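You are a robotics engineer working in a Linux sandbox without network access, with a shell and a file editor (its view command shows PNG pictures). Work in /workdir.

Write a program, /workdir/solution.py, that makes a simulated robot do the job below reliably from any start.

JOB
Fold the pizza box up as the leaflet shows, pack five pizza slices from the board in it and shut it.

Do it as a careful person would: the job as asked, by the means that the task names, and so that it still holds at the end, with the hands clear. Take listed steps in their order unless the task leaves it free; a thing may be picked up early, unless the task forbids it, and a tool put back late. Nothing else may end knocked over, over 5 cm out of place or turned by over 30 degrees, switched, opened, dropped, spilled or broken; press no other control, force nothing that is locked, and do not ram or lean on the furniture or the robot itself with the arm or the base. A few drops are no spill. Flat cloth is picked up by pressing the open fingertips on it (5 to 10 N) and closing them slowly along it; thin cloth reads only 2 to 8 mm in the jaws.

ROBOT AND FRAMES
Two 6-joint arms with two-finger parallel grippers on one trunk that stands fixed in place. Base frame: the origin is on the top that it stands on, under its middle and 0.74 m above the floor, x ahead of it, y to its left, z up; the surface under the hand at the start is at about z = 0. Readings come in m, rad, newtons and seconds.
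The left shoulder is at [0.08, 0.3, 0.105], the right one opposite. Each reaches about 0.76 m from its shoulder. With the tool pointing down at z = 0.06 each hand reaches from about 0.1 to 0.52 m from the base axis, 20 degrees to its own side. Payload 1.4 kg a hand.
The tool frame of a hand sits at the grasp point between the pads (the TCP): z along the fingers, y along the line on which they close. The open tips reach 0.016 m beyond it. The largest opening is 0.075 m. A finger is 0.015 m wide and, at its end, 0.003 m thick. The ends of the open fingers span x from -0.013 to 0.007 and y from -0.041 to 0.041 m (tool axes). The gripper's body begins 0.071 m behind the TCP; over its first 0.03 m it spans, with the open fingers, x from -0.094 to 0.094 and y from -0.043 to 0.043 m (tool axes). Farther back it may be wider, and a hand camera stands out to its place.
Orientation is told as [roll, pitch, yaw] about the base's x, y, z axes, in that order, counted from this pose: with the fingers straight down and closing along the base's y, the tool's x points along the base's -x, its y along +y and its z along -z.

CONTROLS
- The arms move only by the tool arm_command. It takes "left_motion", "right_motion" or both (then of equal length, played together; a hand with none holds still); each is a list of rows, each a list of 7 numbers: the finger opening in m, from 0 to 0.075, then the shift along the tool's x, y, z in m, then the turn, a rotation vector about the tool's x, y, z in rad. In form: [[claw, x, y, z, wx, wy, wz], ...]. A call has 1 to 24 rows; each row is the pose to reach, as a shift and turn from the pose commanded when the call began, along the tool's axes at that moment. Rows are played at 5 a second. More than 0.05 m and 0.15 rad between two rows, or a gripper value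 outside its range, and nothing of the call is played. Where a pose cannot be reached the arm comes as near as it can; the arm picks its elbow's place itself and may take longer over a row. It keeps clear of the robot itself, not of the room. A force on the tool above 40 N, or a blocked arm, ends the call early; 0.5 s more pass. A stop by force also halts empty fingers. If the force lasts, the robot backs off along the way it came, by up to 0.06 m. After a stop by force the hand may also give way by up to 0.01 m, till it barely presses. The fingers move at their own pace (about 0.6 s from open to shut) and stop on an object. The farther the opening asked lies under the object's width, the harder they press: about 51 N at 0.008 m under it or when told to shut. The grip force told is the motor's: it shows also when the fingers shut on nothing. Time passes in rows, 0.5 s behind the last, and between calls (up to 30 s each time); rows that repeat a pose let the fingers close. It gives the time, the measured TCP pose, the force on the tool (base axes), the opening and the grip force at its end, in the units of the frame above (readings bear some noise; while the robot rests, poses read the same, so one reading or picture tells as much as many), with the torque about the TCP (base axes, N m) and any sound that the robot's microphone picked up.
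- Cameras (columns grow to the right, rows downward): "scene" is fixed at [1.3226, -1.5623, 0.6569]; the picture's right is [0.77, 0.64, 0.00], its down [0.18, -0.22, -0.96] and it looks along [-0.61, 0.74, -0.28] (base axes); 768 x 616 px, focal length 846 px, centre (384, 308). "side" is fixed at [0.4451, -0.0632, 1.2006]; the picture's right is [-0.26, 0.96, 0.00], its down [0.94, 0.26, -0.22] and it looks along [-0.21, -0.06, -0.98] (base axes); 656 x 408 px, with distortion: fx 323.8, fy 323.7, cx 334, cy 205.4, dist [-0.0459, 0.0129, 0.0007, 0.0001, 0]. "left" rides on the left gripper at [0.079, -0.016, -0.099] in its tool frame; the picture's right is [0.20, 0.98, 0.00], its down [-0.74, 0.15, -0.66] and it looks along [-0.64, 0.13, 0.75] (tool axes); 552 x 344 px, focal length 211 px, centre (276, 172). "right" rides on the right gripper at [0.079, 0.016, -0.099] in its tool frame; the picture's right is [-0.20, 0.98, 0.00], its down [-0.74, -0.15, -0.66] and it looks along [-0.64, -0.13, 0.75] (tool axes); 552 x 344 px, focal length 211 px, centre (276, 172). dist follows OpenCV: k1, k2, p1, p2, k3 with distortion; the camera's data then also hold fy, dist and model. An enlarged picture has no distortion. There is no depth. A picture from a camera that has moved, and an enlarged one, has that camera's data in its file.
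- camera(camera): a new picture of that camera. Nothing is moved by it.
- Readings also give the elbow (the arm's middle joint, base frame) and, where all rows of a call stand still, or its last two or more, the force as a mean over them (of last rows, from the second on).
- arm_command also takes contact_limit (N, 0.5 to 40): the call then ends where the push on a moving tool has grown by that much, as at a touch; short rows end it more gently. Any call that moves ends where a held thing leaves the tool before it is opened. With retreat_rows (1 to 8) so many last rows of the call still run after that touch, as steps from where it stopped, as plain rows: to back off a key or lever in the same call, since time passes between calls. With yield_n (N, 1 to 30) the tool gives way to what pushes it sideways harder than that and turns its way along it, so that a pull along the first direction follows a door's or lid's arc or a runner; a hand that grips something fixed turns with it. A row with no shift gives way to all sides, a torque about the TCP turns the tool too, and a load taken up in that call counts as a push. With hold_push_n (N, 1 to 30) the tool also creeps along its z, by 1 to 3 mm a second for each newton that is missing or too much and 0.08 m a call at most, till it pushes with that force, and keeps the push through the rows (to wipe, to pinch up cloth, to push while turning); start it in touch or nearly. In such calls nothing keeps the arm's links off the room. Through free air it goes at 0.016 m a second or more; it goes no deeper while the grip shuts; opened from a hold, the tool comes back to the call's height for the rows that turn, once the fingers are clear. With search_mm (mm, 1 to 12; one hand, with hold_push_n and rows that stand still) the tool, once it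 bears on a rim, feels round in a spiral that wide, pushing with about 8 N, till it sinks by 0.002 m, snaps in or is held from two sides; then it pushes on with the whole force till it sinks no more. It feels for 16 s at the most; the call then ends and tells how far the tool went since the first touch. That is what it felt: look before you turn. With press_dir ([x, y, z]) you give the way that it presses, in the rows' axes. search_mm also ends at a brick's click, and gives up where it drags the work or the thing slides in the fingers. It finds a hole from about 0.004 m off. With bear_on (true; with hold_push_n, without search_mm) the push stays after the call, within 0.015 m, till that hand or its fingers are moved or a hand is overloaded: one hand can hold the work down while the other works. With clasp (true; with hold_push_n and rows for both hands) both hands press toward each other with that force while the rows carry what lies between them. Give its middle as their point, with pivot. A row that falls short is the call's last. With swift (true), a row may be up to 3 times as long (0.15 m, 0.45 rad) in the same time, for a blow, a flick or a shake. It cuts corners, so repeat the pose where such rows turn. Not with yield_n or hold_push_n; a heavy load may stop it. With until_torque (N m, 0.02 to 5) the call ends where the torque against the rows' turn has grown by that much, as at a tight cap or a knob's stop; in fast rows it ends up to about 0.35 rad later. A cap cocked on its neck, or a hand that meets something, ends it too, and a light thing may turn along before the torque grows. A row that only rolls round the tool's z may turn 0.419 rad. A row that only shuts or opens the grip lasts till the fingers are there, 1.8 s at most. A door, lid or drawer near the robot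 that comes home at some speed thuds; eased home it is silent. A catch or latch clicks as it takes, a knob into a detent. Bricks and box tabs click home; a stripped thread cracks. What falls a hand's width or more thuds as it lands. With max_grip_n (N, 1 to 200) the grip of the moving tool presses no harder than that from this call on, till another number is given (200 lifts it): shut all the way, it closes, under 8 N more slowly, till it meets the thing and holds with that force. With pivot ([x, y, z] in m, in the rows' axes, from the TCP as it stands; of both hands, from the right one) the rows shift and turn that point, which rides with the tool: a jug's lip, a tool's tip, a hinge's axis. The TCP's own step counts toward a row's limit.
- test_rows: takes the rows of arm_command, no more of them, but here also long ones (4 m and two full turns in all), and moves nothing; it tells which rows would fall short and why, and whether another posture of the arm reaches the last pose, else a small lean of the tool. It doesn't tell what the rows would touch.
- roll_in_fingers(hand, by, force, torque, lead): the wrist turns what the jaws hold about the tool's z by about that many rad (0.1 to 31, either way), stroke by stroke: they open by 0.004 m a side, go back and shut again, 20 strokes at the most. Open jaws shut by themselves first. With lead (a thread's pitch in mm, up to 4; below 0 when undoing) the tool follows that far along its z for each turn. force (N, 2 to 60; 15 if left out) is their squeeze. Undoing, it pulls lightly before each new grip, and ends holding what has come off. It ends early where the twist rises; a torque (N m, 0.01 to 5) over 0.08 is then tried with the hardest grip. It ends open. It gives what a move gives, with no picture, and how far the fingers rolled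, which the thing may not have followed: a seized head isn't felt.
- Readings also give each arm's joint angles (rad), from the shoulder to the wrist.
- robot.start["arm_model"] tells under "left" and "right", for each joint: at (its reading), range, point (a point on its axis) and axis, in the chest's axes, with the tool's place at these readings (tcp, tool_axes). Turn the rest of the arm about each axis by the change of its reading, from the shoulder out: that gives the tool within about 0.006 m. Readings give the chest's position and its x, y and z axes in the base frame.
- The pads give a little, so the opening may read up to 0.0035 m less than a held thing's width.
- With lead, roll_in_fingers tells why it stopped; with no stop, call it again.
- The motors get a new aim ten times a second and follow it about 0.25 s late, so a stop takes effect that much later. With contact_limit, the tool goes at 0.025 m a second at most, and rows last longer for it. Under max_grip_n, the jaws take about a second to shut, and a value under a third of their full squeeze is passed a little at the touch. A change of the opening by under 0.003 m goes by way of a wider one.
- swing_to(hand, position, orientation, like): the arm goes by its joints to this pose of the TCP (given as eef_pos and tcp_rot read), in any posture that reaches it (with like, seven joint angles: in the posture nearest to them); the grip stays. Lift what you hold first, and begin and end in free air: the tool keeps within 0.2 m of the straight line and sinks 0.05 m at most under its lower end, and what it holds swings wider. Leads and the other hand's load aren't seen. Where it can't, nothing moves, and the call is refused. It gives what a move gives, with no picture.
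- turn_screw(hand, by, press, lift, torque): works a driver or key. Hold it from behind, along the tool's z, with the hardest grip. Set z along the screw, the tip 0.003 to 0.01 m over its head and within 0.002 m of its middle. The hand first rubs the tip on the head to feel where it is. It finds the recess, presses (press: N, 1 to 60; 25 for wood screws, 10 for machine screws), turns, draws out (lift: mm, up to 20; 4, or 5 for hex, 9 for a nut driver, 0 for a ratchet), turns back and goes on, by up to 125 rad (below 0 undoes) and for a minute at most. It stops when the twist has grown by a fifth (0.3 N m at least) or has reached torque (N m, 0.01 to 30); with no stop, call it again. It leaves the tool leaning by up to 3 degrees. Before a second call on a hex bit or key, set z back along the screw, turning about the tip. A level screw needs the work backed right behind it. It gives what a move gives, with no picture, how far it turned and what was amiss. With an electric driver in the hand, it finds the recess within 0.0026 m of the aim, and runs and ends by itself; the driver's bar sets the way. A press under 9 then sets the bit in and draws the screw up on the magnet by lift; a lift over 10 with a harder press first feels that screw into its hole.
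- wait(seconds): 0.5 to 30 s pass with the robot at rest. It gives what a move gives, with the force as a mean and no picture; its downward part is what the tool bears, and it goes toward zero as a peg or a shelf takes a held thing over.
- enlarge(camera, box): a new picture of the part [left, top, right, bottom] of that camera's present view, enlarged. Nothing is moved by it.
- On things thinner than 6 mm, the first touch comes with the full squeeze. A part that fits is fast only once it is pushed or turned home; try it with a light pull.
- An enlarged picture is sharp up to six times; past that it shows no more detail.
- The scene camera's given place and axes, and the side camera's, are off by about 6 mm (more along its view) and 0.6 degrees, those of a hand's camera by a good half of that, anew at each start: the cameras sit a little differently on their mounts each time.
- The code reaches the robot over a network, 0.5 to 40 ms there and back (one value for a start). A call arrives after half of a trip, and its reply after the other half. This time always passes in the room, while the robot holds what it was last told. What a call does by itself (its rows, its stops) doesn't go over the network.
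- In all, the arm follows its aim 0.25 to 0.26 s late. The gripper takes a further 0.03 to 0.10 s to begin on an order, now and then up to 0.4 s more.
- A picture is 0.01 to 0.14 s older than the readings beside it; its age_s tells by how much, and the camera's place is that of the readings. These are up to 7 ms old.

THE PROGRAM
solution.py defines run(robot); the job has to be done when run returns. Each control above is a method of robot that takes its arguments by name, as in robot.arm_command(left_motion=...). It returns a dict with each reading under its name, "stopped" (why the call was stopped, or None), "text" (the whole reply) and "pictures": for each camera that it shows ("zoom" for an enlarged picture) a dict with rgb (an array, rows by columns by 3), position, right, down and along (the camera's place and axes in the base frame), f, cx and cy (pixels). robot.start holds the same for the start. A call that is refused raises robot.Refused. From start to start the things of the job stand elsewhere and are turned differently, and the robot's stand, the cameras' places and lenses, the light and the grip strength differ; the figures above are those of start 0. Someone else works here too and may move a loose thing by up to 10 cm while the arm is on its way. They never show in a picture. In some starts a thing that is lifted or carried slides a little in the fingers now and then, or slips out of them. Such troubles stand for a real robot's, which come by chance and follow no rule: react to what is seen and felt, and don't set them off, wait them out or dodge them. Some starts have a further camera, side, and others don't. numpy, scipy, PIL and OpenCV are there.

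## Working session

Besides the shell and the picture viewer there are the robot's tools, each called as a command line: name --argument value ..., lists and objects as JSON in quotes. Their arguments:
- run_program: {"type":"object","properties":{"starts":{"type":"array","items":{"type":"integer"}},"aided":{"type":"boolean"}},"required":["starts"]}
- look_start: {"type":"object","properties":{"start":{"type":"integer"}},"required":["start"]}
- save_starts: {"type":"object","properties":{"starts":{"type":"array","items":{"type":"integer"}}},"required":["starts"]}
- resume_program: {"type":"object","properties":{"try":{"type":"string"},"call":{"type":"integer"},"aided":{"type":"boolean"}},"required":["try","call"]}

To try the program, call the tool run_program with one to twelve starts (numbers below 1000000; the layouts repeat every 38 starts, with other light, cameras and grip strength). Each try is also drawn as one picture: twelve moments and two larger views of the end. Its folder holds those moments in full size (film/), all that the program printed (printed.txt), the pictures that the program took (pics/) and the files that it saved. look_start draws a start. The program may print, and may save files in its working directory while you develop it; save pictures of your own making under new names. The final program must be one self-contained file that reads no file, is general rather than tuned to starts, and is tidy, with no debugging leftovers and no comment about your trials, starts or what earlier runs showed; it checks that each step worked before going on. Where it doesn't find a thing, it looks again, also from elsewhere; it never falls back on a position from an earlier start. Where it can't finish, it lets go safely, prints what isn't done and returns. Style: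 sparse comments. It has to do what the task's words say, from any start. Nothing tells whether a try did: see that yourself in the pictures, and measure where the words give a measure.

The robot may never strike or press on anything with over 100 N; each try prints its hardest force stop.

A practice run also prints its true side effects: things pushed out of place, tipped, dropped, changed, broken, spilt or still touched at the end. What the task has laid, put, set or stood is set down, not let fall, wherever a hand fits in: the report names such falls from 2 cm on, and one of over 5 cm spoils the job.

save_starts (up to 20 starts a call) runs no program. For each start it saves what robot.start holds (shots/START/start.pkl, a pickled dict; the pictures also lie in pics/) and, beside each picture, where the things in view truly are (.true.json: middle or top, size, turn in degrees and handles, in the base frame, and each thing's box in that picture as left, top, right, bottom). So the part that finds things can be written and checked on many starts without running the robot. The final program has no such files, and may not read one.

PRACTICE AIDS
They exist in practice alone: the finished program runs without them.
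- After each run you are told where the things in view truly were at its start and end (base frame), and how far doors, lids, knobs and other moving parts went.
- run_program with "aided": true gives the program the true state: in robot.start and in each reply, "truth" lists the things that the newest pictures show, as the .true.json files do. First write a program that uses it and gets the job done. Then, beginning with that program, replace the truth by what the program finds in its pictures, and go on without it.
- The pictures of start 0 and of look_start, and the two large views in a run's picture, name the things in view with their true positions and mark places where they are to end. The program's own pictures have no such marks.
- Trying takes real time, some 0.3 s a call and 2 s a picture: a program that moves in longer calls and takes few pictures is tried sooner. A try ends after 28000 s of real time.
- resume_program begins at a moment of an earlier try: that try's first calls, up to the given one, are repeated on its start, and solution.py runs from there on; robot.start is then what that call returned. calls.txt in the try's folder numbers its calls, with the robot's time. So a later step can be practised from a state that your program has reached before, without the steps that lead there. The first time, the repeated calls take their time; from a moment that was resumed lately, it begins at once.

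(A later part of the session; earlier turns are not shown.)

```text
truly, at the start (base frame, m): pizza box middle [0.427, -0.24, 0.002], turned 89.0 degrees; pizza slice middle [0.306, 0.034, 0.022], turned 25.0 degrees; pizza box inside top [0.425, -0.239, 0.003], turned 89.0 degrees; pizza slice middle [0.273, 0.179, 0.022], turned 19.0 degrees; pizza slice middle [0.35, 0.21, 0.022], turned 26.0 degrees; pizza slice middle [0.377, 0.063, 0.022], turned 21.0 degrees; pizza slice middle [0.446, 0.097, 0.022], turned 24.0 degrees; pizza box back wall middle [0.323, -0.238, 0.002], turned to -0.0 degrees (shut 90.0, open 0.0); pizza box left side middle [0.425, -0.391, 0.002], turned to 0.0 degrees (shut 90.0, open 0.0); pizza box left back ear middle [0.321, -0.389, 0.002], turned to 0.0 degrees (shut 90.0, open 0.0); pizza box front wall middle [0.531, -0.241, 0.002], turned to -0.0 degrees (shut 90.0, open 0.0); pizza box left front ear middle [0.529, -0.392, 0.002], turned to 0.0 degrees (shut 90.0, open 0.0); pizza box wall top middle [0.559, -0.242, 0.002], turned to -0.0 degrees (shut 90.0, open 0.0); board middle [0.347, 0.132, 0.006], turned 23.0 degrees; pizza box lid middle [0.225, -0.236, 0.002], turned to 0.0 degrees (shut 90.0, open 0.0); pizza box inner wall middle [0.586, -0.242, 0.002], turned to -0.0 degrees (shut 90.0, open 0.0)
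truly, at the end (base frame, m): pizza box middle [0.318, -0.163, 0.002], turned -180.0 degrees; pizza slice middle [0.407, -0.168, 0.013], turned -178.0 degrees; pizza box inside top [0.318, -0.165, 0.003], turned -180.0 degrees; pizza slice middle [0.365, -0.163, 0.013], turned 3.0 degrees; pizza slice middle [0.323, -0.163, 0.013], turned 3.0 degrees; pizza slice middle [0.28, -0.166, 0.013], turned 1.0 degrees; pizza slice middle [0.232, -0.164, 0.013], turned 1.0 degrees; pizza box lid middle [0.318, -0.17, 0.05], turned to 92.6 degrees (shut 90.0, open 0.0); pizza box wall top middle [0.318, -0.087, 0.051], turned to 80.2 degrees (shut 90.0, open 0.0); pizza box front wall middle [0.318, -0.084, 0.026], turned to 89.5 degrees (shut 90.0, open 0.0); pizza box inner wall middle [0.318, -0.091, 0.028], turned to 98.9 degrees (shut 90.0, open 0.0); pizza box lid flap middle [0.318, -0.095, 0.03], turned to 87.0 degrees (shut 90.0, open 0.0); pizza box back wall middle [0.318, -0.243, 0.026], turned to 87.4 degrees (shut 90.0, open 0.0); pizza box right front ear middle [0.22, -0.087, 0.026], turned to 89.6 degrees (shut 90.0, open 0.0); pizza box left front ear middle [0.415, -0.087, 0.026], turned to 89.6 degrees (shut 90.0, open 0.0); pizza box right lid wing middle [0.196, -0.167, 0.032], turned to 90.5 degrees (shut 90.0, open 0.0)
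truly, parts that move: pizza box back wall turns from 90 (shut) to 0 (open) degrees: -0 at the start, -1.1 to 90.6 on the way, 87.4 at the end; pizza box left side turns from 90 (shut) to 0 (open) degrees: 0 at the start, 0 to 138.6 on the way, 89.4 at the end; pizza box left back ear turns from 90 (shut) to 0 (open) degrees: 0 at the start, -8.5 to 167.9 on the way, 89.9 at the end; pizza box front wall turns from 90 (shut) to 0 (open) degrees: -0 at the start, -1 to 90.6 on the way, 89.5 at the end; pizza box left front ear turns from 90 (shut) to 0 (open) degrees: 0 at the start, -8.4 to 144.2 on the way, 89.6 at the end; pizza box wall top turns from 90 (shut) to 0 (open) degrees: -0 at the start, -0.3 to 90.8 on the way, 80.2 at the end; pizza box lid turns from 90 (shut) to 0 (open) degrees: 0 at the start, -1.2 to 92.6 on the way, 92.6 at the end; pizza box inner wall turns from 90 (shut) to 0 (open) degrees: -0 at the start, -0.2 to 111.1 on the way, 98.9 at the end
The box is folded, packed and shut.

start 166: the program ran to its end; ended at 1045 s after 619 calls; force stops 1, the hardest at 40 N; side effects: none; picture: runs/054_start166/film.png
truly, at the start (base frame, m): pizza box middle [0.262, 0.204, 0.002], turned 96.0 degrees; pizza slice middle [0.276, 0.615, 0.022], turned 96.0 degrees; pizza box inside top [0.261, 0.204, 0.003], turned 96.0 degrees; pizza slice middle [0.287, 0.538, 0.022], turned 93.0 degrees; pizza slice middle [0.291, 0.461, 0.022], turned 97.0 degrees; pizza slice middle [0.139, 0.559, 0.022], turned 98.0 degrees; pizza slice middle [0.144, 0.476, 0.022], turned 91.0 degrees; pizza box inner wall middle [0.42, 0.222, 0.002], turned to -0.0 degrees (shut 90.0, open 0.0); pizza box wall top middle [0.393, 0.219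, 0.002], turned to -0.0 degrees (shut 90.0, open 0.0); pizza box front wall middle [0.365, 0.216, 0.002], turned to -0.0 degrees (shut 90.0, open 0.0); pizza box right front ear middle [0.35, 0.366, 0.002], turned to -0.0 degrees (shut 90.0, open 0.0); pizza box right side middle [0.245, 0.354, 0.002], turned to 0.0 degrees (shut 90.0, open 0.0); pizza box left front ear middle [0.383, 0.066, 0.002], turned to -0.0 degrees (shut 90.0, open 0.0); pizza box right back ear middle [0.143, 0.343, 0.002], turned to 0.0 degrees (shut 90.0, open 0.0); pizza box back wall middle [0.159, 0.192, 0.002], turned to -0.0 degrees (shut 90.0, open 0.0); pizza box left side middle [0.279, 0.054, 0.002], turned to 0.0 degrees (shut 90.0, open 0.0)
truly, at the end (base frame, m): pizza box middle [0.275, -0.11, 0.002], turned -164.0 degrees; pizza slice middle [0.36, -0.089, 0.013], turned 17.0 degrees; pizza box inside top [0.275, -0.112, 0.003], turned -164.0 degrees; pizza slice middle [0.32, -0.105, 0.013], turned 17.0 degrees; pizza slice middle [0.28, -0.115, 0.013], turned 17.0 degrees; pizza slice middle [0.239, -0.125, 0.013], turned 17.0 degrees; pizza slice middle [0.194, -0.137, 0.013], turned 17.0 degrees; pizza box lid middle [0.277, -0.117, 0.05], turned to 93.1 degrees (shut 90.0, open 0.0); pizza box wall top middle [0.254, -0.037, 0.051], turned to 88.5 degrees (shut 90.0, open 0.0); pizza box front wall middle [0.253, -0.034, 0.026], turned to 89.4 degrees (shut 90.0, open 0.0); pizza box lid flap middle [0.256, -0.045, 0.029], turned to 86.6 degrees (shut 90.0, open 0.0); pizza box inner wall middle [0.255, -0.04, 0.027], turned to 90.7 degrees (shut 90.0, open 0.0); pizza box back wall middle [0.297, -0.187, 0.026], turned to 87.5 degrees (shut 90.0, open 0.0); pizza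 box right front ear middle [0.161, -0.063, 0.026], turned to 89.6 degrees (shut 90.0, open 0.0); pizza box right lid wing middle [0.16, -0.147, 0.031], turned to 93.8 degrees (shut 90.0, open 0.0); pizza box left front ear middle [0.348, -0.01, 0.026], turned to 89.6 degrees (shut 90.0, open 0.0)
truly, parts that move: pizza box inner wall turns from 90 (shut) to 0 (open) degrees: -0 at the start, -3.5 to 111.2 on the way, 90.7 at the end; pizza box wall top turns from 90 (shut) to 0 (open) degrees: -0 at the start, -0.4 to 95.3 on the way, 88.5 at the end; pizza box front wall turns from 90 (shut) to 0 (open) degrees: -0 at the start, -3 to 90.5 on the way, 89.4 at the end; pizza box right front ear turns from 90 (shut) to 0 (open) degrees: -0 at the start, -6.9 to 146.4 on the way, 89.6 at the end; pizza box right side turns from 90 (shut) to 0 (open) degrees: 0 at the start, 0 to 139.3 on the way, 89.6 at the end; pizza box left front ear turns from 90 (shut) to 0 (open) degrees: -0 at the start, -9.4 to 155 on the way, 89.6 at the end; pizza box right back ear turns from 90 (shut) to 0 (open) degrees: 0 at the start, -7.1 to 160.9 on the way, 86.3 at the end; pizza box back wall turns from 90 (shut) to 0 (open) degrees: -0 at the start, -1.2 to 90.5 on the way, 87.5 at the end
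The box is folded, packed and shut.

start 168: the program ran to its end; ended at 957 s after 572 calls; force stops 1, the hardest at 40 N; side effects: none; picture: runs/054_start168/film.png
truly, at the start (base frame, m): pizza box middle [0.199, 0.074, 0.002], turned 149.0 degrees; pizza slice middle [0.55, 0.313, 0.022], turned -12.0 degrees; pizza box inside top [0.198, 0.072, 0.003], turned 149.0 degrees; pizza slice middle [0.474, 0.327, 0.022], turned -15.0 degrees; pizza slice middle [0.54, 0.461, 0.022], turned -10.0 degrees; pizza slice middle [0.46, 0.482, 0.022], turned -17.0 degrees; pizza slice middle [0.399, 0.346, 0.022], turned -11.0 degrees; pizza box left lid wing middle [0.212, -0.175, 0.002], turned to 0.0 degrees (shut 90.0, open 0.0); pizza box left back ear middle [0.274, -0.093, 0.002], turned to 0.0 degrees (shut 90.0, open 0.0); pizza box right front ear middle [0.125, 0.242, 0.002], turned to -0.0 degrees (shut 90.0, open 0.0); pizza box left side middle [0.328, -0.005, 0.002], turned to 0.0 degrees (shut 90.0, open 0.0); pizza box inner wall middle [0.282, 0.209, 0.002], turned to -0.0 degrees (shut 90.0, open 0.0); board middle [0.491, 0.4, 0.006], turned -13.0 degrees; pizza box wall top middle [0.267, 0.186, 0.002], turned to -0.0 degrees (shut 90.0, open 0.0); pizza box lid middle [0.093, -0.099, 0.002], turned to 0.0 degrees (shut 90.0, open 0.0); pizza box lid flap middle [0.044, -0.179, 0.002], turned to 0.0 degrees (shut 90.0, open 0.0)
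truly, at the end (base frame, m): pizza box middle [0.256, 0.066, 0.002], turned -132.0 degrees; pizza slice middle [0.315, 0.13, 0.013], turned -132.0 degrees; pizza box inside top [0.258, 0.065, 0.003], turned -132.0 degrees; pizza slice middle [0.289, 0.096, 0.013], turned -131.0 degrees; pizza slice middle [0.261, 0.064, 0.013], turned -131.0 degrees; pizza slice middle [0.229, 0.03, 0.013], turned -131.0 degrees; pizza slice middle [0.202, -0.001, 0.013], turned -131.0 degrees; pizza box lid middle [0.261, 0.062, 0.049], turned to 92.9 degrees (shut 90.0, open 0.0); pizza box wall top middle [0.199, 0.116, 0.051], turned to 83.6 degrees (shut 90.0, open 0.0); pizza box right lid wing middle [0.178, -0.028, 0.03], turned to 87.9 degrees (shut 90.0, open 0.0); pizza box right front ear middle [0.135, 0.044, 0.026], turned to 89.6 degrees (shut 90.0, open 0.0); pizza box right side middle [0.172, -0.029, 0.026], turned to 89.8 degrees (shut 90.0, open 0.0); pizza box front wall middle [0.197, 0.119, 0.026], turned to 89.4 degrees (shut 90.0, open 0.0); pizza box inner wall middle [0.202, 0.114, 0.027], turned to 95.5 degrees (shut 90.0, open 0.0); pizza box lid flap middle [0.205, 0.111, 0.027], turned to 87.0 degrees (shut 90.0, open 0.0); pizza box right back ear middle [0.247, -0.059, 0.026], turned to 89.5 degrees (shut 90.0, open 0.0)
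truly, parts that move: pizza box left lid wing turns from 90 (shut) to 0 (open) degrees: 0 at the start, 0 to 155.7 on the way, 90.2 at the end; pizza box left back ear turns from 90 (shut) to 0 (open) degrees: 0 at the start, -10.3 to 169.1 on the way, 88.6 at the end; pizza box right front ear turns from 90 (shut) to 0 (open) degrees: -0 at the start, -8.9 to 155 on the way, 89.6 at the end; pizza box left side turns from 90 (shut) to 0 (open) degrees: 0 at the start, 0 to 140.7 on the way, 88.8 at the end; pizza box inner wall turns from 90 (shut) to 0 (open) degrees: -0 at the start, -0.4 to 111 on the way, 95.5 at the end; pizza box wall top turns from 90 (shut) to 0 (open) degrees: -0 at the start, -0.1 to 97.1 on the way, 83.6 at the end; pizza box lid turns from 90 (shut) to 0 (open) degrees: 0 at the start, -1.1 to 92.9 on the way, 92.9 at the end; pizza box lid flap turns from 90 (shut) to 0 (open) degrees: 0 at the start, 0 to 123.9 on the way, 87 at the end
The box is folded, packed and shut.

start 169: the program ran to its end; ended at 1071 s after 664 calls; force stops 0; side effects: none; picture: runs/054_start169/film.png
truly, at the start (base frame, m): pizza box middle [0.322, -0.333, 0.002], turned 74.0 degrees; pizza slice middle [0.271, 0.13, 0.022], turned -99.0 degrees; pizza box inside top [0.321, -0.332, 0.003], turned 74.0 degrees; pizza slice middle [0.283, 0.206, 0.022], turned -95.0 degrees; pizza slice middle [0.424, 0.161, 0.022], turned -101.0 degrees; pizza slice middle [0.412, 0.079, 0.022], turned -94.0 degrees; pizza slice middle [0.266, 0.053, 0.022], turned -96.0 degrees; pizza box front wall middle [0.422, -0.361, 0.002], turned to -0.0 degrees (shut 90.0, open 0.0); pizza box wall top middle [0.449, -0.368, 0.002], turned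 to -0.0 degrees (shut 90.0, open 0.0); pizza box right front ear middle [0.464, -0.216, 0.002], turned to -0.0 degrees (shut 90.0, open 0.0); pizza box inner wall middle [0.475, -0.376, 0.002], turned to -0.0 degrees (shut 90.0, open 0.0); pizza box right side middle [0.363, -0.187, 0.002], turned to 0.0 degrees (shut 90.0, open 0.0); board middle [0.346, 0.12, 0.006], turned -97.0 degrees; pizza box back wall middle [0.222, -0.304, 0.002], turned to -0.0 degrees (shut 90.0, open 0.0); pizza box right back ear middle [0.264, -0.159, 0.002], turned to 0.0 degrees (shut 90.0, open 0.0); pizza box left front ear middle [0.382, -0.506, 0.002], turned to -0.0 degrees (shut 90.0, open 0.0)
truly, at the end (base frame, m): pizza box middle [0.266, -0.126, 0.002], turned -177.0 degrees; pizza slice middle [0.348, -0.128, 0.013], turned -176.0 degrees; pizza box inside top [0.266, -0.128, 0.003], turned -177.0 degrees; pizza slice middle [0.306, -0.127, 0.013], turned -176.0 degrees; pizza slice middle [0.265, -0.134, 0.013], turned -176.0 degrees; pizza slice middle [0.223, -0.137, 0.013], turned -176.0 degrees; pizza slice middle [0.181, -0.133, 0.013], turned -176.0 degrees; pizza box lid middle [0.266, -0.133, 0.05], turned to 92.6 degrees (shut 90.0, open 0.0); pizza box wall top middle [0.261, -0.05, 0.051], turned to 82.2 degrees (shut 90.0, open 0.0); pizza box front wall middle [0.261, -0.047, 0.026], turned to 89.5 degrees (shut 90.0, open 0.0); pizza box inner wall middle [0.261, -0.054, 0.027], turned to 96.9 degrees (shut 90.0, open 0.0); pizza box lid flap middle [0.262, -0.058, 0.03], turned to 87.0 degrees (shut 90.0, open 0.0); pizza box back wall middle [0.27, -0.206, 0.026], turned to 87.4 degrees (shut 90.0, open 0.0); pizza box left front ear middle [0.358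, -0.045, 0.026], turned to 89.6 degrees (shut 90.0, open 0.0); pizza box right front ear middle [0.164, -0.056, 0.026], turned to 89.6 degrees (shut 90.0, open 0.0); pizza box right lid wing middle [0.144, -0.137, 0.032], turned to 89.9 degrees (shut 90.0, open 0.0)
truly, parts that move: pizza box front wall turns from 90 (shut) to 0 (open) degrees: -0 at the start, -0.7 to 90.5 on the way, 89.5 at the end; pizza box wall top turns from 90 (shut) to 0 (open) degrees: -0 at the start, -0.3 to 97.1 on the way, 82.2 at the end; pizza box right front ear turns from 90 (shut) to 0 (open) degrees: -0 at the start, -10.1 to 154.3 on the way, 89.6 at the end; pizza box inner wall turns from 90 (shut) to 0 (open) degrees: -0 at the start, -0.9 to 110.4 on the way, 96.9 at the end; pizza box right side turns from 90 (shut) to 0 (open) degrees: 0 at the start, 0 to 140.8 on the way, 89.7 at the end; pizza box back wall turns from 90 (shut) to 0 (open) degrees: -0 at the start, -1.1 to 90.6 on the way, 87.4 at the end; pizza box right back ear turns from 90 (shut) to 0 (open) degrees: 0 at the start, -10.3 to 159.4 on the way, 87.1 at the end; pizza box left front ear turns from 90 (shut) to 0 (open) degrees: -0 at the start, -6.1 to 147.8 on the way, 89.6 at the end
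The box is folded, packed and shut.

start 171: the program ran to its end; ended at 1100 s after 671 calls; force stops 7, the hardest at 54 N; side effects: none; picture: runs/054_start171/film.png
truly, at the start (base frame, m): pizza box middle [0.391, -0.302, 0.002], turned 89.0 degrees; pizza slice middle [0.453, 0.126, 0.022], turned 150.0 degrees; pizza box inside top [0.389, -0.302, 0.003], turned 89.0 degrees; pizza slice middle [0.389, 0.168, 0.022], turned 146.0 degrees; pizza slice middle [0.354, 0.016, 0.022], turned 144.0 degrees; pizza slice middle [0.284, 0.061, 0.022], turned 151.0 degrees; pizza slice middle [0.321, 0.205, 0.022], turned 149.0 degrees; pizza box front wall middle [0.494, -0.304, 0.002], turned to -0.0 degrees (shut 90.0, open 0.0); pizza box wall top middle [0.522, -0.305, 0.002], turned to -0.0 degrees (shut 90.0, open 0.0); pizza box back wall middle [0.287, -0.3, 0.002], turned to -0.0 degrees (shut 90.0, open 0.0); pizza box inner wall middle [0.55, -0.305, 0.002], turned to -0.0 degrees (shut 90.0, open 0.0); pizza box right side middle [0.394, -0.151, 0.002], turned to 0.0 degrees (shut 90.0, open 0.0); pizza box left side middle [0.387, -0.453, 0.002], turned to 0.0 degrees (shut 90.0, open 0.0); pizza box right front ear middle [0.499, -0.153, 0.002], turned to -0.0 degrees (shut 90.0, open 0.0); pizza box left front ear middle [0.492, -0.455, 0.002], turned to -0.0 degrees (shut 90.0, open 0.0); board middle [0.349, 0.105, 0.006], turned 148.0 degrees
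truly, at the end (base frame, m): pizza box middle [0.299, -0.175, 0.002], turned 176.0 degrees; pizza slice middle [0.391, -0.184, 0.013], turned 175.0 degrees; pizza box inside top [0.299, -0.177, 0.003], turned 176.0 degrees; pizza slice middle [0.348, -0.186, 0.013], turned 176.0 degrees; pizza slice middle [0.307, -0.179, 0.013], turned -4.0 degrees; pizza slice middle [0.265, -0.178, 0.013], turned -4.0 degrees; pizza slice middle [0.217, -0.169, 0.013], turned -3.0 degrees; pizza box lid middle [0.299, -0.182, 0.051], turned to 92.1 degrees (shut 90.0, open 0.0); pizza box wall top middle [0.304, -0.099, 0.051], turned to 83.2 degrees (shut 90.0, open 0.0); pizza box front wall middle [0.304, -0.096, 0.026], turned to 89.5 degrees (shut 90.0, open 0.0); pizza box lid flap middle [0.304, -0.107, 0.031], turned to 87.5 degrees (shut 90.0, open 0.0); pizza box inner wall middle [0.304, -0.103, 0.027], turned to 95.9 degrees (shut 90.0, open 0.0); pizza box back wall middle [0.294, -0.255, 0.026], turned to 87.4 degrees (shut 90.0, open 0.0); pizza box left front ear middle [0.401, -0.106, 0.026], turned to 89.6 degrees (shut 90.0, open 0.0); pizza box right front ear middle [0.207, -0.093, 0.026], turned to 89.6 degrees (shut 90.0, open 0.0); pizza box right lid wing middle [0.178, -0.171, 0.032], turned to 93.1 degrees (shut 90.0, open 0.0)
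truly, parts that move: pizza box front wall turns from 90 (shut) to 0 (open) degrees: -0 at the start, -1.7 to 90.5 on the way, 89.5 at the end; pizza box wall top turns from 90 (shut) to 0 (open) degrees: -0 at the start, -0.1 to 95.9 on the way, 83.2 at the end; pizza box back wall turns from 90 (shut) to 0 (open) degrees: -0 at the start, -3.8 to 90.5 on the way, 87.4 at the end; pizza box inner wall turns from 90 (shut) to 0 (open) degrees: -0 at the start, -1.4 to 110.5 on the way, 95.9 at the end; pizza box right side turns from 90 (shut) to 0 (open) degrees: 0 at the start, 0 to 141.1 on the way, 89.7 at the end; pizza box left side turns from 90 (shut) to 0 (open) degrees: 0 at the start, 0 to 139.5 on the way, 90.1 at the end; pizza box right front ear turns from 90 (shut) to 0 (open) degrees: -0 at the start, -10.5 to 155.4 on the way, 89.6 at the end; pizza box left front ear turns from 90 (shut) to 0 (open) degrees: -0 at the start, -7.3 to 158.8 on the way, 89.6 at the end
The box is folded, packed and shut.

start 172: the program ran to its end; ended at 880 s after 494 calls; force stops 0; side effects: none; picture: runs/054_start172/film.png
truly, at the start (base frame, m): pizza box middle [0.278, -0.014, 0.002], turned 27.0 degrees; pizza slice middle [0.471, 0.459, 0.022], turned -58.0 degrees; pizza box inside top [0.277, -0.013, 0.003], turned 27.0 degrees; pizza slice middle [0.38, 0.332, 0.022], turned -56.0 degrees; pizza slice middle [0.518, 0.391, 0.022], turned -51.0 degrees; pizza slice middle [0.337, 0.395, 0.022], turned -52.0 degrees; pizza slice middle [0.429, 0.272, 0.022], turned -53.0 degrees; board middle [0.441, 0.376, 0.006], turned -54.0 degrees; pizza box right lid wing middle [0.311, 0.233, 0.002], turned to 0.0 degrees (shut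 90.0, open 0.0); pizza box right back ear middle [0.366, 0.146, 0.002], turned to 0.0 degrees (shut 90.0, open 0.0); pizza box inner wall middle [0.35, -0.156, 0.002], turned to -0.0 degrees (shut 90.0, open 0.0); pizza box wall top middle [0.337, -0.132, 0.002], turned to -0.0 degrees (shut 90.0, open 0.0); pizza box front wall middle [0.325, -0.107, 0.002], turned to -0.0 degrees (shut 90.0, open 0.0); pizza box right side middle [0.413, 0.054, 0.002], turned to 0.0 degrees (shut 90.0, open 0.0); pizza box left front ear middle [0.191, -0.176, 0.002], turned to 0.0 degrees (shut 90.0, open 0.0); pizza box lid middle [0.186, 0.166, 0.002], turned to -0.0 degrees (shut 90.0, open 0.0)
truly, at the end (base frame, m): pizza box middle [0.254, -0.037, 0.002], turned -31.0 degrees; pizza slice middle [0.175, 0.013, 0.013], turned 150.0 degrees; pizza box inside top [0.255, -0.035, 0.003], turned -31.0 degrees; pizza slice middle [0.21, -0.01, 0.013], turned 150.0 degrees; pizza slice middle [0.284, -0.051, 0.013], turned 149.0 degrees; pizza slice middle [0.328, -0.072, 0.013], turned 150.0 degrees; pizza box lid middle [0.257, -0.031, 0.049], turned to 93.6 degrees (shut 90.0, open 0.0); pizza box wall top middle [0.215, -0.102, 0.051], turned to 82.5 degrees (shut 90.0, open 0.0); pizza box front wall middle [0.213, -0.105, 0.026], turned to 89.5 degrees (shut 90.0, open 0.0); pizza box inner wall middle [0.217, -0.099, 0.027], turned to 96.6 degrees (shut 90.0, open 0.0); pizza box lid flap middle [0.219, -0.095, 0.027], turned to 86.1 degrees (shut 90.0, open 0.0); pizza box right front ear middle [0.298, -0.152, 0.026], turned to 89.6 degrees (shut 90.0, open 0.0); pizza box right lid wing middle [0.361, -0.096, 0.03], turned to 89.3 degrees (shut 90.0, open 0.0); pizza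 box back wall middle [0.295, 0.032, 0.026], turned to 87.5 degrees (shut 90.0, open 0.0); pizza box right side middle [0.362, -0.102, 0.026], turned to 89.7 degrees (shut 90.0, open 0.0); pizza box right back ear middle [0.378, -0.022, 0.026], turned to 89.4 degrees (shut 90.0, open 0.0)
truly, parts that move: pizza box right lid wing turns from 90 (shut) to 0 (open) degrees: 0 at the start, 0 to 155.4 on the way, 89.3 at the end; pizza box right back ear turns from 90 (shut) to 0 (open) degrees: 0 at the start, -10.7 to 168.5 on the way, 89.4 at the end; pizza box inner wall turns from 90 (shut) to 0 (open) degrees: -0 at the start, -0.3 to 110.7 on the way, 96.6 at the end; pizza box wall top turns from 90 (shut) to 0 (open) degrees: -0 at the start, -0.1 to 96.8 on the way, 82.5 at the end; pizza box front wall turns from 90 (shut) to 0 (open) degrees: -0 at the start, -0.2 to 90.5 on the way, 89.5 at the end; pizza box right side turns from 90 (shut) to 0 (open) degrees: 0 at the start, 0 to 141 on the way, 89.7 at the end; pizza box left front ear turns from 90 (shut) to 0 (open) degrees: 0 at the start, -9.5 to 155.4 on the way, 89.6 at the end; pizza box lid turns from 90 (shut) to 0 (open) degrees: -0 at the start, -1 to 93.8 on the way, 93.6 at the end
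The box is folded, packed and shut.

start 174: the program ran to its end; ended at 946 s after 522 calls; force stops 2, the hardest at 40 N; side effects: none; picture: runs/054_start174/film.png
truly, at the start (base frame, m): pizza box middle [0.307, -0.187, 0.002], turned 96.0 degrees; pizza slice middle [0.366, 0.106, 0.022], turned 0.0 degrees; pizza box inside top [0.305, -0.187, 0.003], turned 96.0 degrees; pizza slice middle [0.212, 0.108, 0.022], turned 1.0 degrees; pizza slice middle [0.289, 0.104, 0.022], turned -3.0 degrees; pizza slice middle [0.243, 0.253, 0.022], turned -5.0 degrees; pizza slice middle [0.326, 0.249, 0.022], turned 2.0 degrees; pizza box left front ear middle [0.428, -0.326, 0.002], turned to -0.0 degrees (shut 90.0, open 0.0); pizza box left side middle [0.324, -0.338, 0.002], turned to 0.0 degrees (shut 90.0, open 0.0); pizza box front wall middle [0.41, -0.176, 0.002], turned to -0.0 degrees (shut 90.0, open 0.0); pizza box wall top middle [0.438, -0.173, 0.002], turned to -0.0 degrees (shut 90.0, open 0.0); pizza box inner wall middle [0.465, -0.17, 0.002], turned to -0.0 degrees (shut 90.0, open 0.0); board middle [0.291, 0.179, 0.006], turned -1.0 degrees; pizza box left back ear middle [0.221, -0.349, 0.002], turned to 0.0 degrees (shut 90.0, open 0.0); pizza box back wall middle [0.204, -0.199, 0.002], turned to -0.0 degrees (shut 90.0, open 0.0); pizza box right front ear middle [0.395, -0.026, 0.002], turned to -0.0 degrees (shut 90.0, open 0.0)
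truly, at the end (base frame, m): pizza box middle [0.288, -0.156, 0.002], turned -175.0 degrees; pizza slice middle [0.375, -0.146, 0.013], turned 6.0 degrees; pizza box inside top [0.288, -0.158, 0.003], turned -175.0 degrees; pizza slice middle [0.333, -0.152, 0.013], turned 6.0 degrees; pizza slice middle [0.292, -0.159, 0.013], turned 6.0 degrees; pizza slice middle [0.25, -0.166, 0.013], turned 6.0 degrees; pizza slice middle [0.203, -0.168, 0.013], turned 6.0 degrees; pizza box lid middle [0.288, -0.164, 0.05], turned to 92.9 degrees (shut 90.0, open 0.0); pizza box wall top middle [0.28, -0.081, 0.051], turned to 82.6 degrees (shut 90.0, open 0.0); pizza box front wall middle [0.28, -0.078, 0.026], turned to 89.5 degrees (shut 90.0, open 0.0); pizza box inner wall middle [0.281, -0.085, 0.027], turned to 96.5 degrees (shut 90.0, open 0.0); pizza box lid flap middle [0.281, -0.089, 0.029], turned to 86.8 degrees (shut 90.0, open 0.0); pizza box back wall middle [0.295, -0.236, 0.026], turned to 87.5 degrees (shut 90.0, open 0.0); pizza box right front ear middle [0.183, -0.09, 0.026], turned to 89.6 degrees (shut 90.0, open 0.0); pizza box right lid wing middle [0.168, -0.172, 0.031], turned to 94.7 degrees (shut 90.0, open 0.0); pizza box right side middle [0.161, -0.168, 0.026], turned to 89.7 degrees (shut 90.0, open 0.0)
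truly, parts that move: pizza box left front ear turns from 90 (shut) to 0 (open) degrees: -0 at the start, -16.8 to 152 on the way, 89.6 at the end; pizza box left side turns from 90 (shut) to 0 (open) degrees: 0 at the start, 0 to 143.6 on the way, 90.2 at the end; pizza box front wall turns from 90 (shut) to 0 (open) degrees: -0 at the start, -0.2 to 90.5 on the way, 89.5 at the end; pizza box wall top turns from 90 (shut) to 0 (open) degrees: -0 at the start, -0.2 to 96.9 on the way, 82.6 at the end; pizza box inner wall turns from 90 (shut) to 0 (open) degrees: -0 at the start, -0.1 to 109.9 on the way, 96.5 at the end; pizza box left back ear turns from 90 (shut) to 0 (open) degrees: 0 at the start, -17.1 to 168 on the way, 88.1 at the end; pizza box back wall turns from 90 (shut) to 0 (open) degrees: -0 at the start, -1.4 to 90.5 on the way, 87.5 at the end; pizza box right front ear turns from 90 (shut) to 0 (open) degrees: -0 at the start, -10.7 to 155.2 on the way, 89.6 at the end
The box is folded, packed and shut.

start 175: the program ran to its end; ended at 1179 s after 642 calls; force stops 0; side effects: none; picture: runs/054_start175/film.png
truly, at the start (base frame, m): pizza box middle [0.29, -0.282, 0.002], turned 95.0 degrees; pizza slice middle [0.332, 0.034, 0.022], turned 96.0 degrees; pizza box inside top [0.289, -0.282, 0.003], turned 95.0 degrees; pizza slice middle [0.183, 0.046, 0.022], turned 101.0 degrees; pizza slice middle [0.341, -0.043, 0.022], turned 100.0 degrees; pizza slice middle [0.192, -0.036, 0.022], turned 94.0 degrees; pizza slice middle [0.317, 0.109, 0.022], turned 99.0 degrees; pizza box front wall middle [0.394, -0.273, 0.002], turned to -0.0 degrees (shut 90.0, open 0.0); pizza box wall top middle [0.422,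 -0.271, 0.002], turned to -0.0 degrees (shut 90.0, open 0.0); pizza box inner wall middle [0.449, -0.269, 0.002], turned to -0.0 degrees (shut 90.0, open 0.0); pizza box left front ear middle [0.407, -0.424, 0.002], turned to -0.0 degrees (shut 90.0, open 0.0); pizza box left side middle [0.303, -0.433, 0.002], turned to 0.0 degrees (shut 90.0, open 0.0); pizza box right front ear middle [0.383, -0.123, 0.002], turned to -0.0 degrees (shut 90.0, open 0.0); pizza box right side middle [0.278, -0.131, 0.002], turned to 0.0 degrees (shut 90.0, open 0.0); pizza box back wall middle [0.187, -0.29, 0.002], turned to -0.0 degrees (shut 90.0, open 0.0); pizza box left back ear middle [0.2, -0.441, 0.002], turned to 0.0 degrees (shut 90.0, open 0.0)
truly, at the end (base frame, m): pizza box middle [0.363, -0.255, 0.002], turned 157.0 degrees; pizza slice middle [0.441, -0.292, 0.013], turned 157.0 degrees; pizza box inside top [0.363, -0.257, 0.003], turned 157.0 degrees; pizza slice middle [0.403, -0.274, 0.013], turned 157.0 degrees; pizza slice middle [0.363, -0.259, 0.013], turned 157.0 degrees; pizza slice middle [0.32, -0.241, 0.013], turned 157.0 degrees; pizza slice middle [0.283, -0.221, 0.013], turned 157.0 degrees; pizza box lid middle [0.36, -0.262, 0.052], turned to 91.4 degrees (shut 90.0, open 0.0); pizza box wall top middle [0.392, -0.185, 0.051], turned to 81.4 degrees (shut 90.0, open 0.0); pizza box lid flap middle [0.389, -0.193, 0.033], turned to 88.1 degrees (shut 90.0, open 0.0); pizza box front wall middle [0.394, -0.182, 0.026], turned to 89.5 degrees (shut 90.0, open 0.0); pizza box inner wall middle [0.391, -0.189, 0.028], turned to 97.7 degrees (shut 90.0, open 0.0); pizza box right front ear middle [0.302, -0.148, 0.026], turned to 89.6 degrees (shut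 90.0, open 0.0); pizza box right lid wing middle [0.25, -0.212, 0.033], turned to 92.3 degrees (shut 90.0, open 0.0); pizza box right side middle [0.246, -0.207, 0.026], turned to 89.6 degrees (shut 90.0, open 0.0); pizza box back wall middle [0.332, -0.329, 0.026], turned to 87.3 degrees (shut 90.0, open 0.0)
truly, parts that move: pizza box front wall turns from 90 (shut) to 0 (open) degrees: -0 at the start, -2.3 to 90.6 on the way, 89.5 at the end; pizza box wall top turns from 90 (shut) to 0 (open) degrees: -0 at the start, -0.2 to 96.9 on the way, 81.4 at the end; pizza box inner wall turns from 90 (shut) to 0 (open) degrees: -0 at the start, -1.3 to 110.7 on the way, 97.7 at the end; pizza box left front ear turns from 90 (shut) to 0 (open) degrees: -0 at the start, -15 to 154.2 on the way, 89.6 at the end; pizza box left side turns from 90 (shut) to 0 (open) degrees: 0 at the start, 0 to 143.1 on the way, 90.3 at the end; pizza box right front ear turns from 90 (shut) to 0 (open) degrees: -0 at the start, -9.4 to 155 on the way, 89.6 at the end; pizza box right side turns from 90 (shut) to 0 (open) degrees: 0 at the start, 0 to 140.4 on the way, 89.6 at the end; pizza box back wall turns from 90 (shut) to 0 (open) degrees: -0 at the start, -1.2 to 90.6 on the way, 87.3 at the end
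The box is folded, packed and shut.

start 177: the program ran to its end; ended at 1245 s after 717 calls; force stops 2, the hardest at 40 N; side effects: none; picture: runs/054_start177/film.png
truly, at the start (base frame, m): pizza box middle [0.181, 0.115, 0.002], turned 15.0 degrees; pizza slice middle [0.409, 0.301, 0.022], turned 121.0 degrees; pizza box inside top [0.181, 0.117, 0.003], turned 15.0 degrees; pizza slice middle [0.513, 0.407, 0.022], turned 119.0 degrees; pizza slice middle [0.588, 0.272, 0.022], turned 120.0 degrees; pizza slice middle [0.553, 0.341, 0.022], turned 116.0 degrees; pizza slice middle [0.446, 0.227, 0.022], turned 114.0 degrees; board middle [0.487, 0.305, 0.006], turned 118.0 degrees; pizza box right back ear middle [0.301, 0.254, 0.002], turned to 0.0 degrees (shut 90.0, open 0.0); pizza box right lid wing middle [0.265, 0.35, 0.002], turned to 0.0 degrees (shut 90.0, open 0.0); pizza box right side middle [0.327, 0.154, 0.002], turned to 0.0 degrees (shut 90.0, open 0.0); pizza box right front ear middle [0.354, 0.052, 0.002], turned to -0.0 degrees (shut 90.0, open 0.0); pizza box back wall middle [0.155, 0.215, 0.002], turned to -0.0 degrees (shut 90.0, open 0.0); pizza box lid middle [0.13, 0.311, 0.002], turned to 0.0 degrees (shut 90.0, open 0.0); pizza box inner wall middle [0.222, -0.039, 0.002], turned to -0.0 degrees (shut 90.0, open 0.0); pizza box lid flap middle [0.106, 0.402, 0.002], turned to 0.0 degrees (shut 90.0, open 0.0)
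truly, at the end (base frame, m): pizza box middle [0.265, -0.039, 0.002], turned -24.0 degrees; pizza slice middle [0.184, 0.004, 0.013], turned -24.0 degrees; pizza box inside top [0.266, -0.038, 0.003], turned -24.0 degrees; pizza slice middle [0.222, -0.015, 0.013], turned -24.0 degrees; pizza slice middle [0.26, -0.034, 0.013], turned -24.0 degrees; pizza slice middle [0.3, -0.048, 0.013], turned -25.0 degrees; pizza slice middle [0.343, -0.069, 0.013], turned -24.0 degrees; pizza box lid middle [0.268, -0.033, 0.05], turned to 92.7 degrees (shut 90.0, open 0.0); pizza box wall top middle [0.234, -0.109, 0.051], turned to 84.0 degrees (shut 90.0, open 0.0); pizza box front wall middle [0.232, -0.112, 0.026], turned to 89.4 degrees (shut 90.0, open 0.0); pizza box inner wall middle [0.235, -0.105, 0.027], turned to 95.1 degrees (shut 90.0, open 0.0); pizza box lid flap middle [0.237, -0.101, 0.03], turned to 87.0 degrees (shut 90.0, open 0.0); pizza box back wall middle [0.298, 0.034, 0.026], turned to 87.4 degrees (shut 90.0, open 0.0); pizza box right front ear middle [0.323, -0.149, 0.026], turned to 89.6 degrees (shut 90.0, open 0.0); pizza box left front ear middle [0.145, -0.068, 0.026], turned to 89.6 degrees (shut 90.0, open 0.0); pizza box left lid wing middle [0.155, 0.015, 0.032], turned to 88.8 degrees (shut 90.0, open 0.0)
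truly, parts that move: pizza box right back ear turns from 90 (shut) to 0 (open) degrees: 0 at the start, -12.4 to 169 on the way, 88.2 at the end; pizza box right lid wing turns from 90 (shut) to 0 (open) degrees: 0 at the start, 0 to 154.8 on the way, 89.3 at the end; pizza box right side turns from 90 (shut) to 0 (open) degrees: 0 at the start, 0 to 141.8 on the way, 89.7 at the end; pizza box right front ear turns from 90 (shut) to 0 (open) degrees: -0 at the start, -12.2 to 154.8 on the way, 89.6 at the end; pizza box back wall turns from 90 (shut) to 0 (open) degrees: -0 at the start, -1.1 to 90.5 on the way, 87.4 at the end; pizza box lid turns from 90 (shut) to 0 (open) degrees: 0 at the start, -1.2 to 92.7 on the way, 92.7 at the end; pizza box inner wall turns from 90 (shut) to 0 (open) degrees: -0 at the start, -0 to 110 on the way, 95.1 at the end; pizza box lid flap turns from 90 (shut) to 0 (open) degrees: 0 at the start, 0 to 126.1 on the way, 87 at the end
The box is folded, packed and shut.
```

```bash
cd /workdir && cat runs/054_start158/log.txt | head -40; ls runs/054_start158/pics | head -50; python3 brief.py 054 172 | tail -30; cat src/sight.py
```

```text
variant 6 {'limit': 1700} /workdir/runs/054_start158
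real 80 sim 71 cpu 15
000_left.json
000_left.png
000_right.json
000_right.png
000_scene.json
000_scene.png
000_side.json
000_side.png
001_zoom.json
001_zoom.png
002_zoom.json
002_zoom.png
003_zoom.json
003_zoom.png
004_zoom.json
004_zoom.png
007_left.json
007_left.png
010_left.json
010_left.png
012_left.json
012_left.png
016_right.json
016_right.png
019_right.json
019_right.png
021_right.json
021_right.png
022_zoom.json
022_zoom.png
024_zoom.json
024_zoom.png
025_zoom.json
025_zoom.png
026_zoom.json
026_zoom.png
030_left.json
030_left.png
033_left.json
033_left.png
035_left.json
035_left.png
039_right.json
039_right.png
042_right.json
042_right.png
046_right.json
046_right.png
== start172  {limit: 1700, no_side: 1}
76 pry side+ l: side+16 | 93 pry side+ l: side+84>41 | 104 pry side- l:  | 119 pry side- l: side-54>32 | 131 pry side- l: side-137>68 | 143 flatt side- l: side-140>78 | 158 flatt side- l: side-138>80 | 171 flatt side- l: side-140>82 | 184 press side+ l: side+141>82 | 202 crack ear- r: ear-155>85 | 228 crack heel- r: heel-160>87 | 247 crack heel+ l: heel+119>62 | 271 tuck heel+ l: heel+168>89 | 282 drag side+90 | 314 crack ear+ l: side+82,ear+156>85 | 336 pry inner l: rim17 | 353 pry inner l: inner10>1,rim63>30 | 365 raise front l: front63>30,rim56>30 | 383 lock front l: side-90,ear+98>90,front90,inner111>98,rim96>82,side+90>89 | 425 drag | 442 pry wing- r: wing-17 | 454 pry wing- r: wing-90>44 | 466 press wing- r: wing-124>80 | 482 flatt wing- r: wing-169>94 | 495 drag | 512 drag | 533 pry wing+ l: wing+14 | 548 pry wing+ l: wing+41 | 559 press wing+ l: wing+155>90 | 575 pry flap l: flap6 | 597 pry flap l: flap70>38 | 609 press flap l: flap123>71 | 624 raise lid r: back45>15,lid10>-1 | 662 pack0 slice l: | 692 pack1 slice l: | 720 pack2 slice l: | 747 pack3 slice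 l: | 774 pack4 slice l: | 801 drag | 820 shut lid l: lid94,back90>89,flap122>86 | DONE | real 1180 sim 880 cpu 99


class Plan:
    """A level raster in a frame's x and y, onto which pictures are laid."""

    def __init__(self, frame, low, high, cell, height=0.0):
        self.frame, self.low, self.cell = frame, vec(*low), cell
        self.xy = np.stack(np.meshgrid(*[np.arange(a, b + cell / 2, cell) for a, b in zip(low, high)], indexing='ij'), -1)
        self.points = apply(frame, np.insert(self.xy, 2, height, 2))

    def lay(self, world, view):
        """The log colours of the cells, and which of them are in sight."""
        uv, depth = view.project(world.eye(view), self.points)
        colour = view.sample(view.log, uv)
        seen = ~np.isnan(colour[..., 0]) & (depth > 0.04) & (view.sample(world.robot_mask(view), uv, 1) == 0)
        return np.nan_to_num(colour, nan=4.0), seen

    def fall(self, value, seen, blur):
        """The direction in which a value drops from cell to cell, as complex numbers of up to unit size."""
        g = -(ndimage.gaussian_filter(value, 0.7, (1, 0)) + 1j * ndimage.gaussian_filter(value, 0.7, (0, 1)))
        return ndimage.gaussian_filter(g / (np.abs(g) + 0.07) * ndimage.binary_erosion(seen, iterations=2), blur / self.cell)

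    def match(self, field, spots, weights, headings):
        """How well a pattern of weights at spots (x + iy) suits the field, for each heading and each cell as its origin."""
        shape = [fft.next_fast_len(n + int(np.abs(spots).max() / self.cell)) for n in field.shape]
        spectrum, out = fft.fft2(field, shape), []
        for spin in np.exp(1j * np.asarray(headings)):
            kernel, p = np.zeros(shape, np.complex64), np.round(spots * spin / self.cell)
            np.add.at(kernel, (p.real.astype(int), p.imag.astype(int)), weights * (spin if np.iscomplexobj(weights) else 1))
            out.append(fft.ifft2(spectrum * fft.fft2(kernel).conj()).real[:field.shape[0], :field.shape[1]])
        return np.array(out)

    def peaks(self, score, headings, apart):
        """The best places in turn, as score and pose, each this far from those before it."""
        best, which = score.max(0), score.argmax(0)
        while best.max() > -np.inf:
            i = np.unravel_index(best.argmax(), best.shape)
            yield best[i], self.frame @ flat_pose(*self.xy[i], headings[which[i]])
            best[np.linalg.norm(self.xy - self.xy[i], axis=2) < apart] = -np.inf


def warmth(colour):
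    return colour[..., 0] - colour[..., 2]


def outline_places(world, views, plan, value, outline, normals, headings):
    """Places where the value drops outward all along this outline."""
    field, count, spots, normals = 0, 1, outline @ (1, 1j), normals @ (1, 1j)
    for view in views:
        colour, seen = plan.lay(world, view)
        weight = 0.5 if view.camera == 'scene' else 1
        field, count = field + weight * plan.fall(value(colour), seen, 0.012 if view.camera in HANDS else 0.008), count + weight * seen
    sides = [np.round(np.angle(normals) / rad(90)) % 4 == k for k in range(4)]
    score = sum(np.sqrt(np.maximum(plan.match(field / count, spots[side], normals[side], headings) / side.sum(), 0) + 0.01) for side in sides)
    return plan.peaks(score, headings, 0.05)


def blank_places(world, views):
    beyond = MARK_XY + 0.012 * MARK_NORMAL
    rim = ~np.any([inside(panel['outline'], beyond) for panel in PANELS.values()], 0)
    plan, headings = Plan(np.eye(4), (-0.3, -0.9), (0.95, 0.9), 0.008), np.radians(np.arange(0, 360, 4))
    for cameras, count in ((['scene'], 3), (HANDS, 2), (['side'], 1)):
        if group := [view for view in views if view.camera in cameras]:
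            places = outline_places(world, group, plan, lambda colour: colour.mean(2), MARK_XY[rim], MARK_NORMAL[rim], headings)
            yield from (T for _, T in itertools.islice(places, count))


def find_blank(world, views):
    """Searches the table for the flat blank, either way round. Tells whether it was found."""
    before = world.state(views)
    for T in blank_places(world, views):
        results = []
        for flip in (0, math.pi):
            world.put_box(T @ about(-0.066 * X, Z, flip), 0.015, 0.05)
            shown = sorted(views, key=lambda view: -np.abs(world.odds(view, world.marks(view))).sum() * (1 + (view.camera not in HANDS)))
            results.append((sum(settle(world, [view])[1] for view in shown[:4]), world.state(views), shown[4:]))
            world.restore(before)
        merit, state, rest = max(results, key=lambda r: r[0])
        if merit > 200:
            world.restore(state)
            for view in rest:
                settle(world, [view])
            return True
    return False


def find_board(world, views, near):
    """The board, whose middle lies near this point."""
    s = np.linspace(-0.95, 0.95, 40)
    outline = np.array([(k, t)[::d] for d in (1, -1) for k in (1, -1) for t in s])
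    plan = Plan(pose((*near[:2], 0)), (-0.34, -0.34), (0.34, 0.34), 0.004, BOARD[2] * 0.7)
    places = outline_places(world, views, plan, warmth, outline * BOARD[:2], np.trunc(outline), np.radians(np.arange(0, 180, 2)))
    return next(T for _, T in places if np.linalg.norm(T[:2, 3] - near[:2]) < 0.16)


def _topping():
    """Spots on and around a slice's top, their yellowness (cheese, sauce, crust, sausage), and how alike all slices are there."""
    x, y = (a.ravel() for a in np.meshgrid(np.arange(-28, 29, 2), np.arange(-62, 63, 2)))
    sausage = np.minimum(np.hypot(x, y + 26), np.hypot(x, y - 8))
    value = np.select([(np.abs(x) > 21) | (np.abs(y) > 53), y > 39, y > 33, sausage < 13.5], [0, 0.15, -0.4, -0.6], 0.28)
    return (x + 1j * y) / 1000, value - value.mean(), np.select([sausage < 9, sausage < 17], [0.3, 0.05], 1)


SPOTS, TOPPING, ALIKE = _topping()


def yellowness(colour):
    return np.clip(colour @ (-1, 2, -1), -0.7, 0.4)


def slice_fit(view, eye, T):
    """How like a slice the picture is at this place (up to 1), and how much of the place is in sight."""
    uv, depth = view.project(eye, apply(T, np.column_stack([SPOTS.real, SPOTS.imag, 0 * ALIKE + SLICE[2]]))[None])
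    colour = view.sample(view.log, uv)[0]
    seen = ~np.isnan(colour[:, 0]) & (depth[0] > 0.03) & (view.sample(view.hidden, uv, 1)[0] == 0)
    if seen.mean() < 0.3:
        return 0, 0
    cov = np.cov(yellowness(colour[seen]) + 0.3 * colour[seen, 1], TOPPING[seen], aweights=ALIKE[seen])
    return cov[0, 1] / np.sqrt((cov[0, 0] + 0.004) * cov[1, 1] + 1e-9), seen.mean()


def find_slices(world, view, near, half, ground):
    """The slices that this view shows lying at this height around a point: worth of the sighting, and pose."""
    plan = Plan(pose((*near[:2], ground)), (-half, -half), (half, half), 0.004, SLICE[2])
    colour, seen = plan.lay(world, view)
    red = ndimage.binary_opening(seen & (yellowness(colour) < -0.25) & (colour[..., 0] - colour[..., 1] > 0.4), np.ones((3, 3)))
    if not red.any():
        return []
    plan = Plan(plan.frame, plan.xy[red].min(0) - 0.06, plan.xy[red].max(0) + 0.06, 0.004, SLICE[2])
    colour, seen = plan.lay(world, view)
    found, eye, headings = [], world.eye(view), np.radians(np.arange(0, 360, 12))
    for score, T in itertools.islice(plan.peaks(plan.match(yellowness(colour) * seen, SPOTS, TOPPING, headings), headings, 0.036), 10):
        if score < 0.25 * TOPPING @ TOPPING:
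            break
        fits = [optimize.minimize(lambda p: -slice_fit(view, eye, T @ flat_pose(*p))[0], start, method='Nelder-Mead',
                                  options=dict(initial_simplex=start + np.diag([0.003, 0.003, 0.08, 0])[:, :3], xatol=0.01, fatol=0.002))
                for start in (vec(0, 0, 0), vec(0, -0.018, math.pi))]
        T = T @ flat_pose(*min(fits, key=lambda fit: fit.fun).x)
        like, seen = slice_fit(view, eye, T)
        if like > 0.5 and seen > 0.5:
            found.append((like * seen, T))
    return distinct(found)


def distinct(sightings):
    kept = []
    for worth, T in sorted(sightings, key=lambda s: -s[0]):
        if all(outside(U, SLICE, T[:3, 3]) > 0.012 for _, U in kept):
            kept.append((worth, T))
    return kept


def find_table(world, views, board):
    """The rectangle around the robot that is as grey as its top, with the warmer floor outside."""
    plan = Plan(np.eye(4), (-1, -1), (1, 1), 0.008)
    votes, count = np.zeros((2, *plan.xy.shape[:2]))
    near = (np.linalg.norm(plan.xy - (0.1, 0), axis=2) < 0.5)
    for view in views:
        colour, seen = plan.lay(world, view)
        seen &= (np.linalg.norm(plan.xy, axis=2) < 0.9) & (plan.xy[..., 0] > -0.1) & (outside(board, BOARD, plan.xy) > 0.02)
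        if (seen & near).sum() > 50:
            warm = ndimage.median_filter(warmth(colour), 3)
            grey = min(0.25, np.percentile(warm[seen & near], 30))
            weight = seen * (0.4 if view.camera == 'scene' else 1)
            votes, count = votes + weight * np.clip((grey + 0.17 - warm) / 0.1, -1, 1), count + weight
    votes = votes / (count + 0.3) + 0.5 * (outside(board, BOARD, plan.xy) < 0.02)
    middle, best = len(votes) // 2, (-np.inf,)
    for yaw in np.radians(np.arange(-45, 45, 1.5)):
        at = (plan.xy @ turn(Z, yaw)[:2, :2].T - plan.low) / plan.cell
        turned = ndimage.map_coordinates(votes, np.moveaxis(at, 2, 0), order=1)
        edges = np.array([[middle - 12, middle + 12]] * 2)
        for axis in (1, 0) * 3:
            sums = np.cumsum(np.moveaxis(turned, axis, 0)[:, slice(*edges[1 - axis])].sum(1) + 0.01)
            edges[axis] = np.argmin(sums[:middle - 10]) + 1, middle + 11 + np.argmax(sums[middle + 10:])
        best = max(best, (turned[slice(*edges[0]), slice(*edges[1])].sum(), yaw, (edges - 0.5) * plan.cell - 1), key=lambda b: b[0])
    _, yaw, edges = best
    return flat_pose(0, 0, yaw) @ pose((*edges.mean(1), 0)), np.diff(edges)[:, 0] / 2


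CHAINS = [('front', 'rim', 'inner'), ('back', 'lid')] + [(name,) for name in FOLDS if name[-1] in '+-' or name == 'flap']


def fold_cases(names):
    if len(names) == 1:
        return np.radians(np.arange(-1.5, 120, 1.5))[:, None]
    if len(names) == 2:
        return np.radians([(back, lid) for back in range(0, 97, 6) for lid in range(-6, 102, 2)])
    loose = [(front, rim, curl - rim) for front in range(0, 95, 3) for curl in range(0, 128, 4) for rim in [min(curl, 25 + curl / 5)]]
    return np.radians(loose + [[LOCKED[name] for name in names]])


def settle(world, views, known=NAMES):
    """Fits the box to the views, leaving out those that don't agree with it. Gives the ones that do, and their merit."""
    before = world.state(views)
    while views:
        world.fit(views, known)
        merit = [world.merit(view, known) for view in views]
        if min(merit) > 0:
            return views, sum(merit)
        world.restore(before)
        views = [view for view, m in zip(views, merit) if m > min(merit)]
    return [], 0


def best_of(world, views, attempts):
    """Tries each of these: a shift of the box, how far it may be off, and the panels to go by. Keeps the best fit."""
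    before, results = world.state(views), []
    for move, shift, known in attempts:
        world.x[:3] += move
        world.loosen(shift, 4 * shift)
        results.append((*settle(world, views, known), world.state(views)))
        world.restore(before)
    good, merit, state = max(results, key=lambda r: r[1])
    if good:
        world.restore(state)
    return good, merit


ROUND_ABOUT = [vec(0.07 * math.cos(a), 0.07 * math.sin(a), 0) for a in np.radians(np.arange(0, 360, 60))] + [0.3 * Z, -0.3 * Z]
FAR_ABOUT = [1.3 * move + a * Z for move in [0 * Z] + ROUND_ABOUT[:6] for a in np.radians(np.arange(-100, 101, 20))]


def study(world, views, likely, doubtful, wide=False):
    """Finds the box in the views and reads the doubtful folds, given sets of likely angles.
    Gives how sure each chain of folds is, or None if the box wasn't found."""
    chains = [names for names in CHAINS if set(names) & set(doubtful)]
    known = [name for name in NAMES if name not in branch(*sum(chains, ()))]
    good, merit = best_of(world, views, [(0, 0.008, known)])
    if merit < 80 or len(good) < len(views):
        good, merit = best_of(world, views, [(0, 0.008 * (not good), known), (0, 0.008, NAMES), (0, 0.025, known)])
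    for moves, choices in (([0], (NAMES, lying(world.folds()))), (ROUND_ABOUT * wide, (known,)), (ROUND_ABOUT * wide, (NAMES,))):
        if moves and not good:
            good = best_of(world, views, [(move, 0.03, panels) for move in moves for panels in choices])[0]
    if not good:
        return None
    odds, sure = dict(zip(NAMES, world.agreement(good, known))), {}
    todo = [names for names in CHAINS if names in chains or sum(odds[name] for name in names) < -12]
    for k, names in enumerate(todo):
        if names[0] in LOCKED and locked(world.folds()) and not (names == CHAINS[0] and names in chains):
            continue
        cases, before = fold_cases(names), world.state()
        off = np.min([np.abs(np.cumsum(cases - [folds[name] for name in names], 1)).max(1) for folds in likely], 0)
        unread = branch(*sum((later for later in todo[k + 1:] if later in chains), ()))
        sure[names] = world.read(good, names, cases, -np.minimum(off / 0.2, 5), [name for name in NAMES if name not in unread])
        if names not in chains and sure[names] < 0.9:
            world.restore(before)
        if locked(world.folds()):
            world.latch()
    if todo:
        world.fit(good)
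    return sure
```

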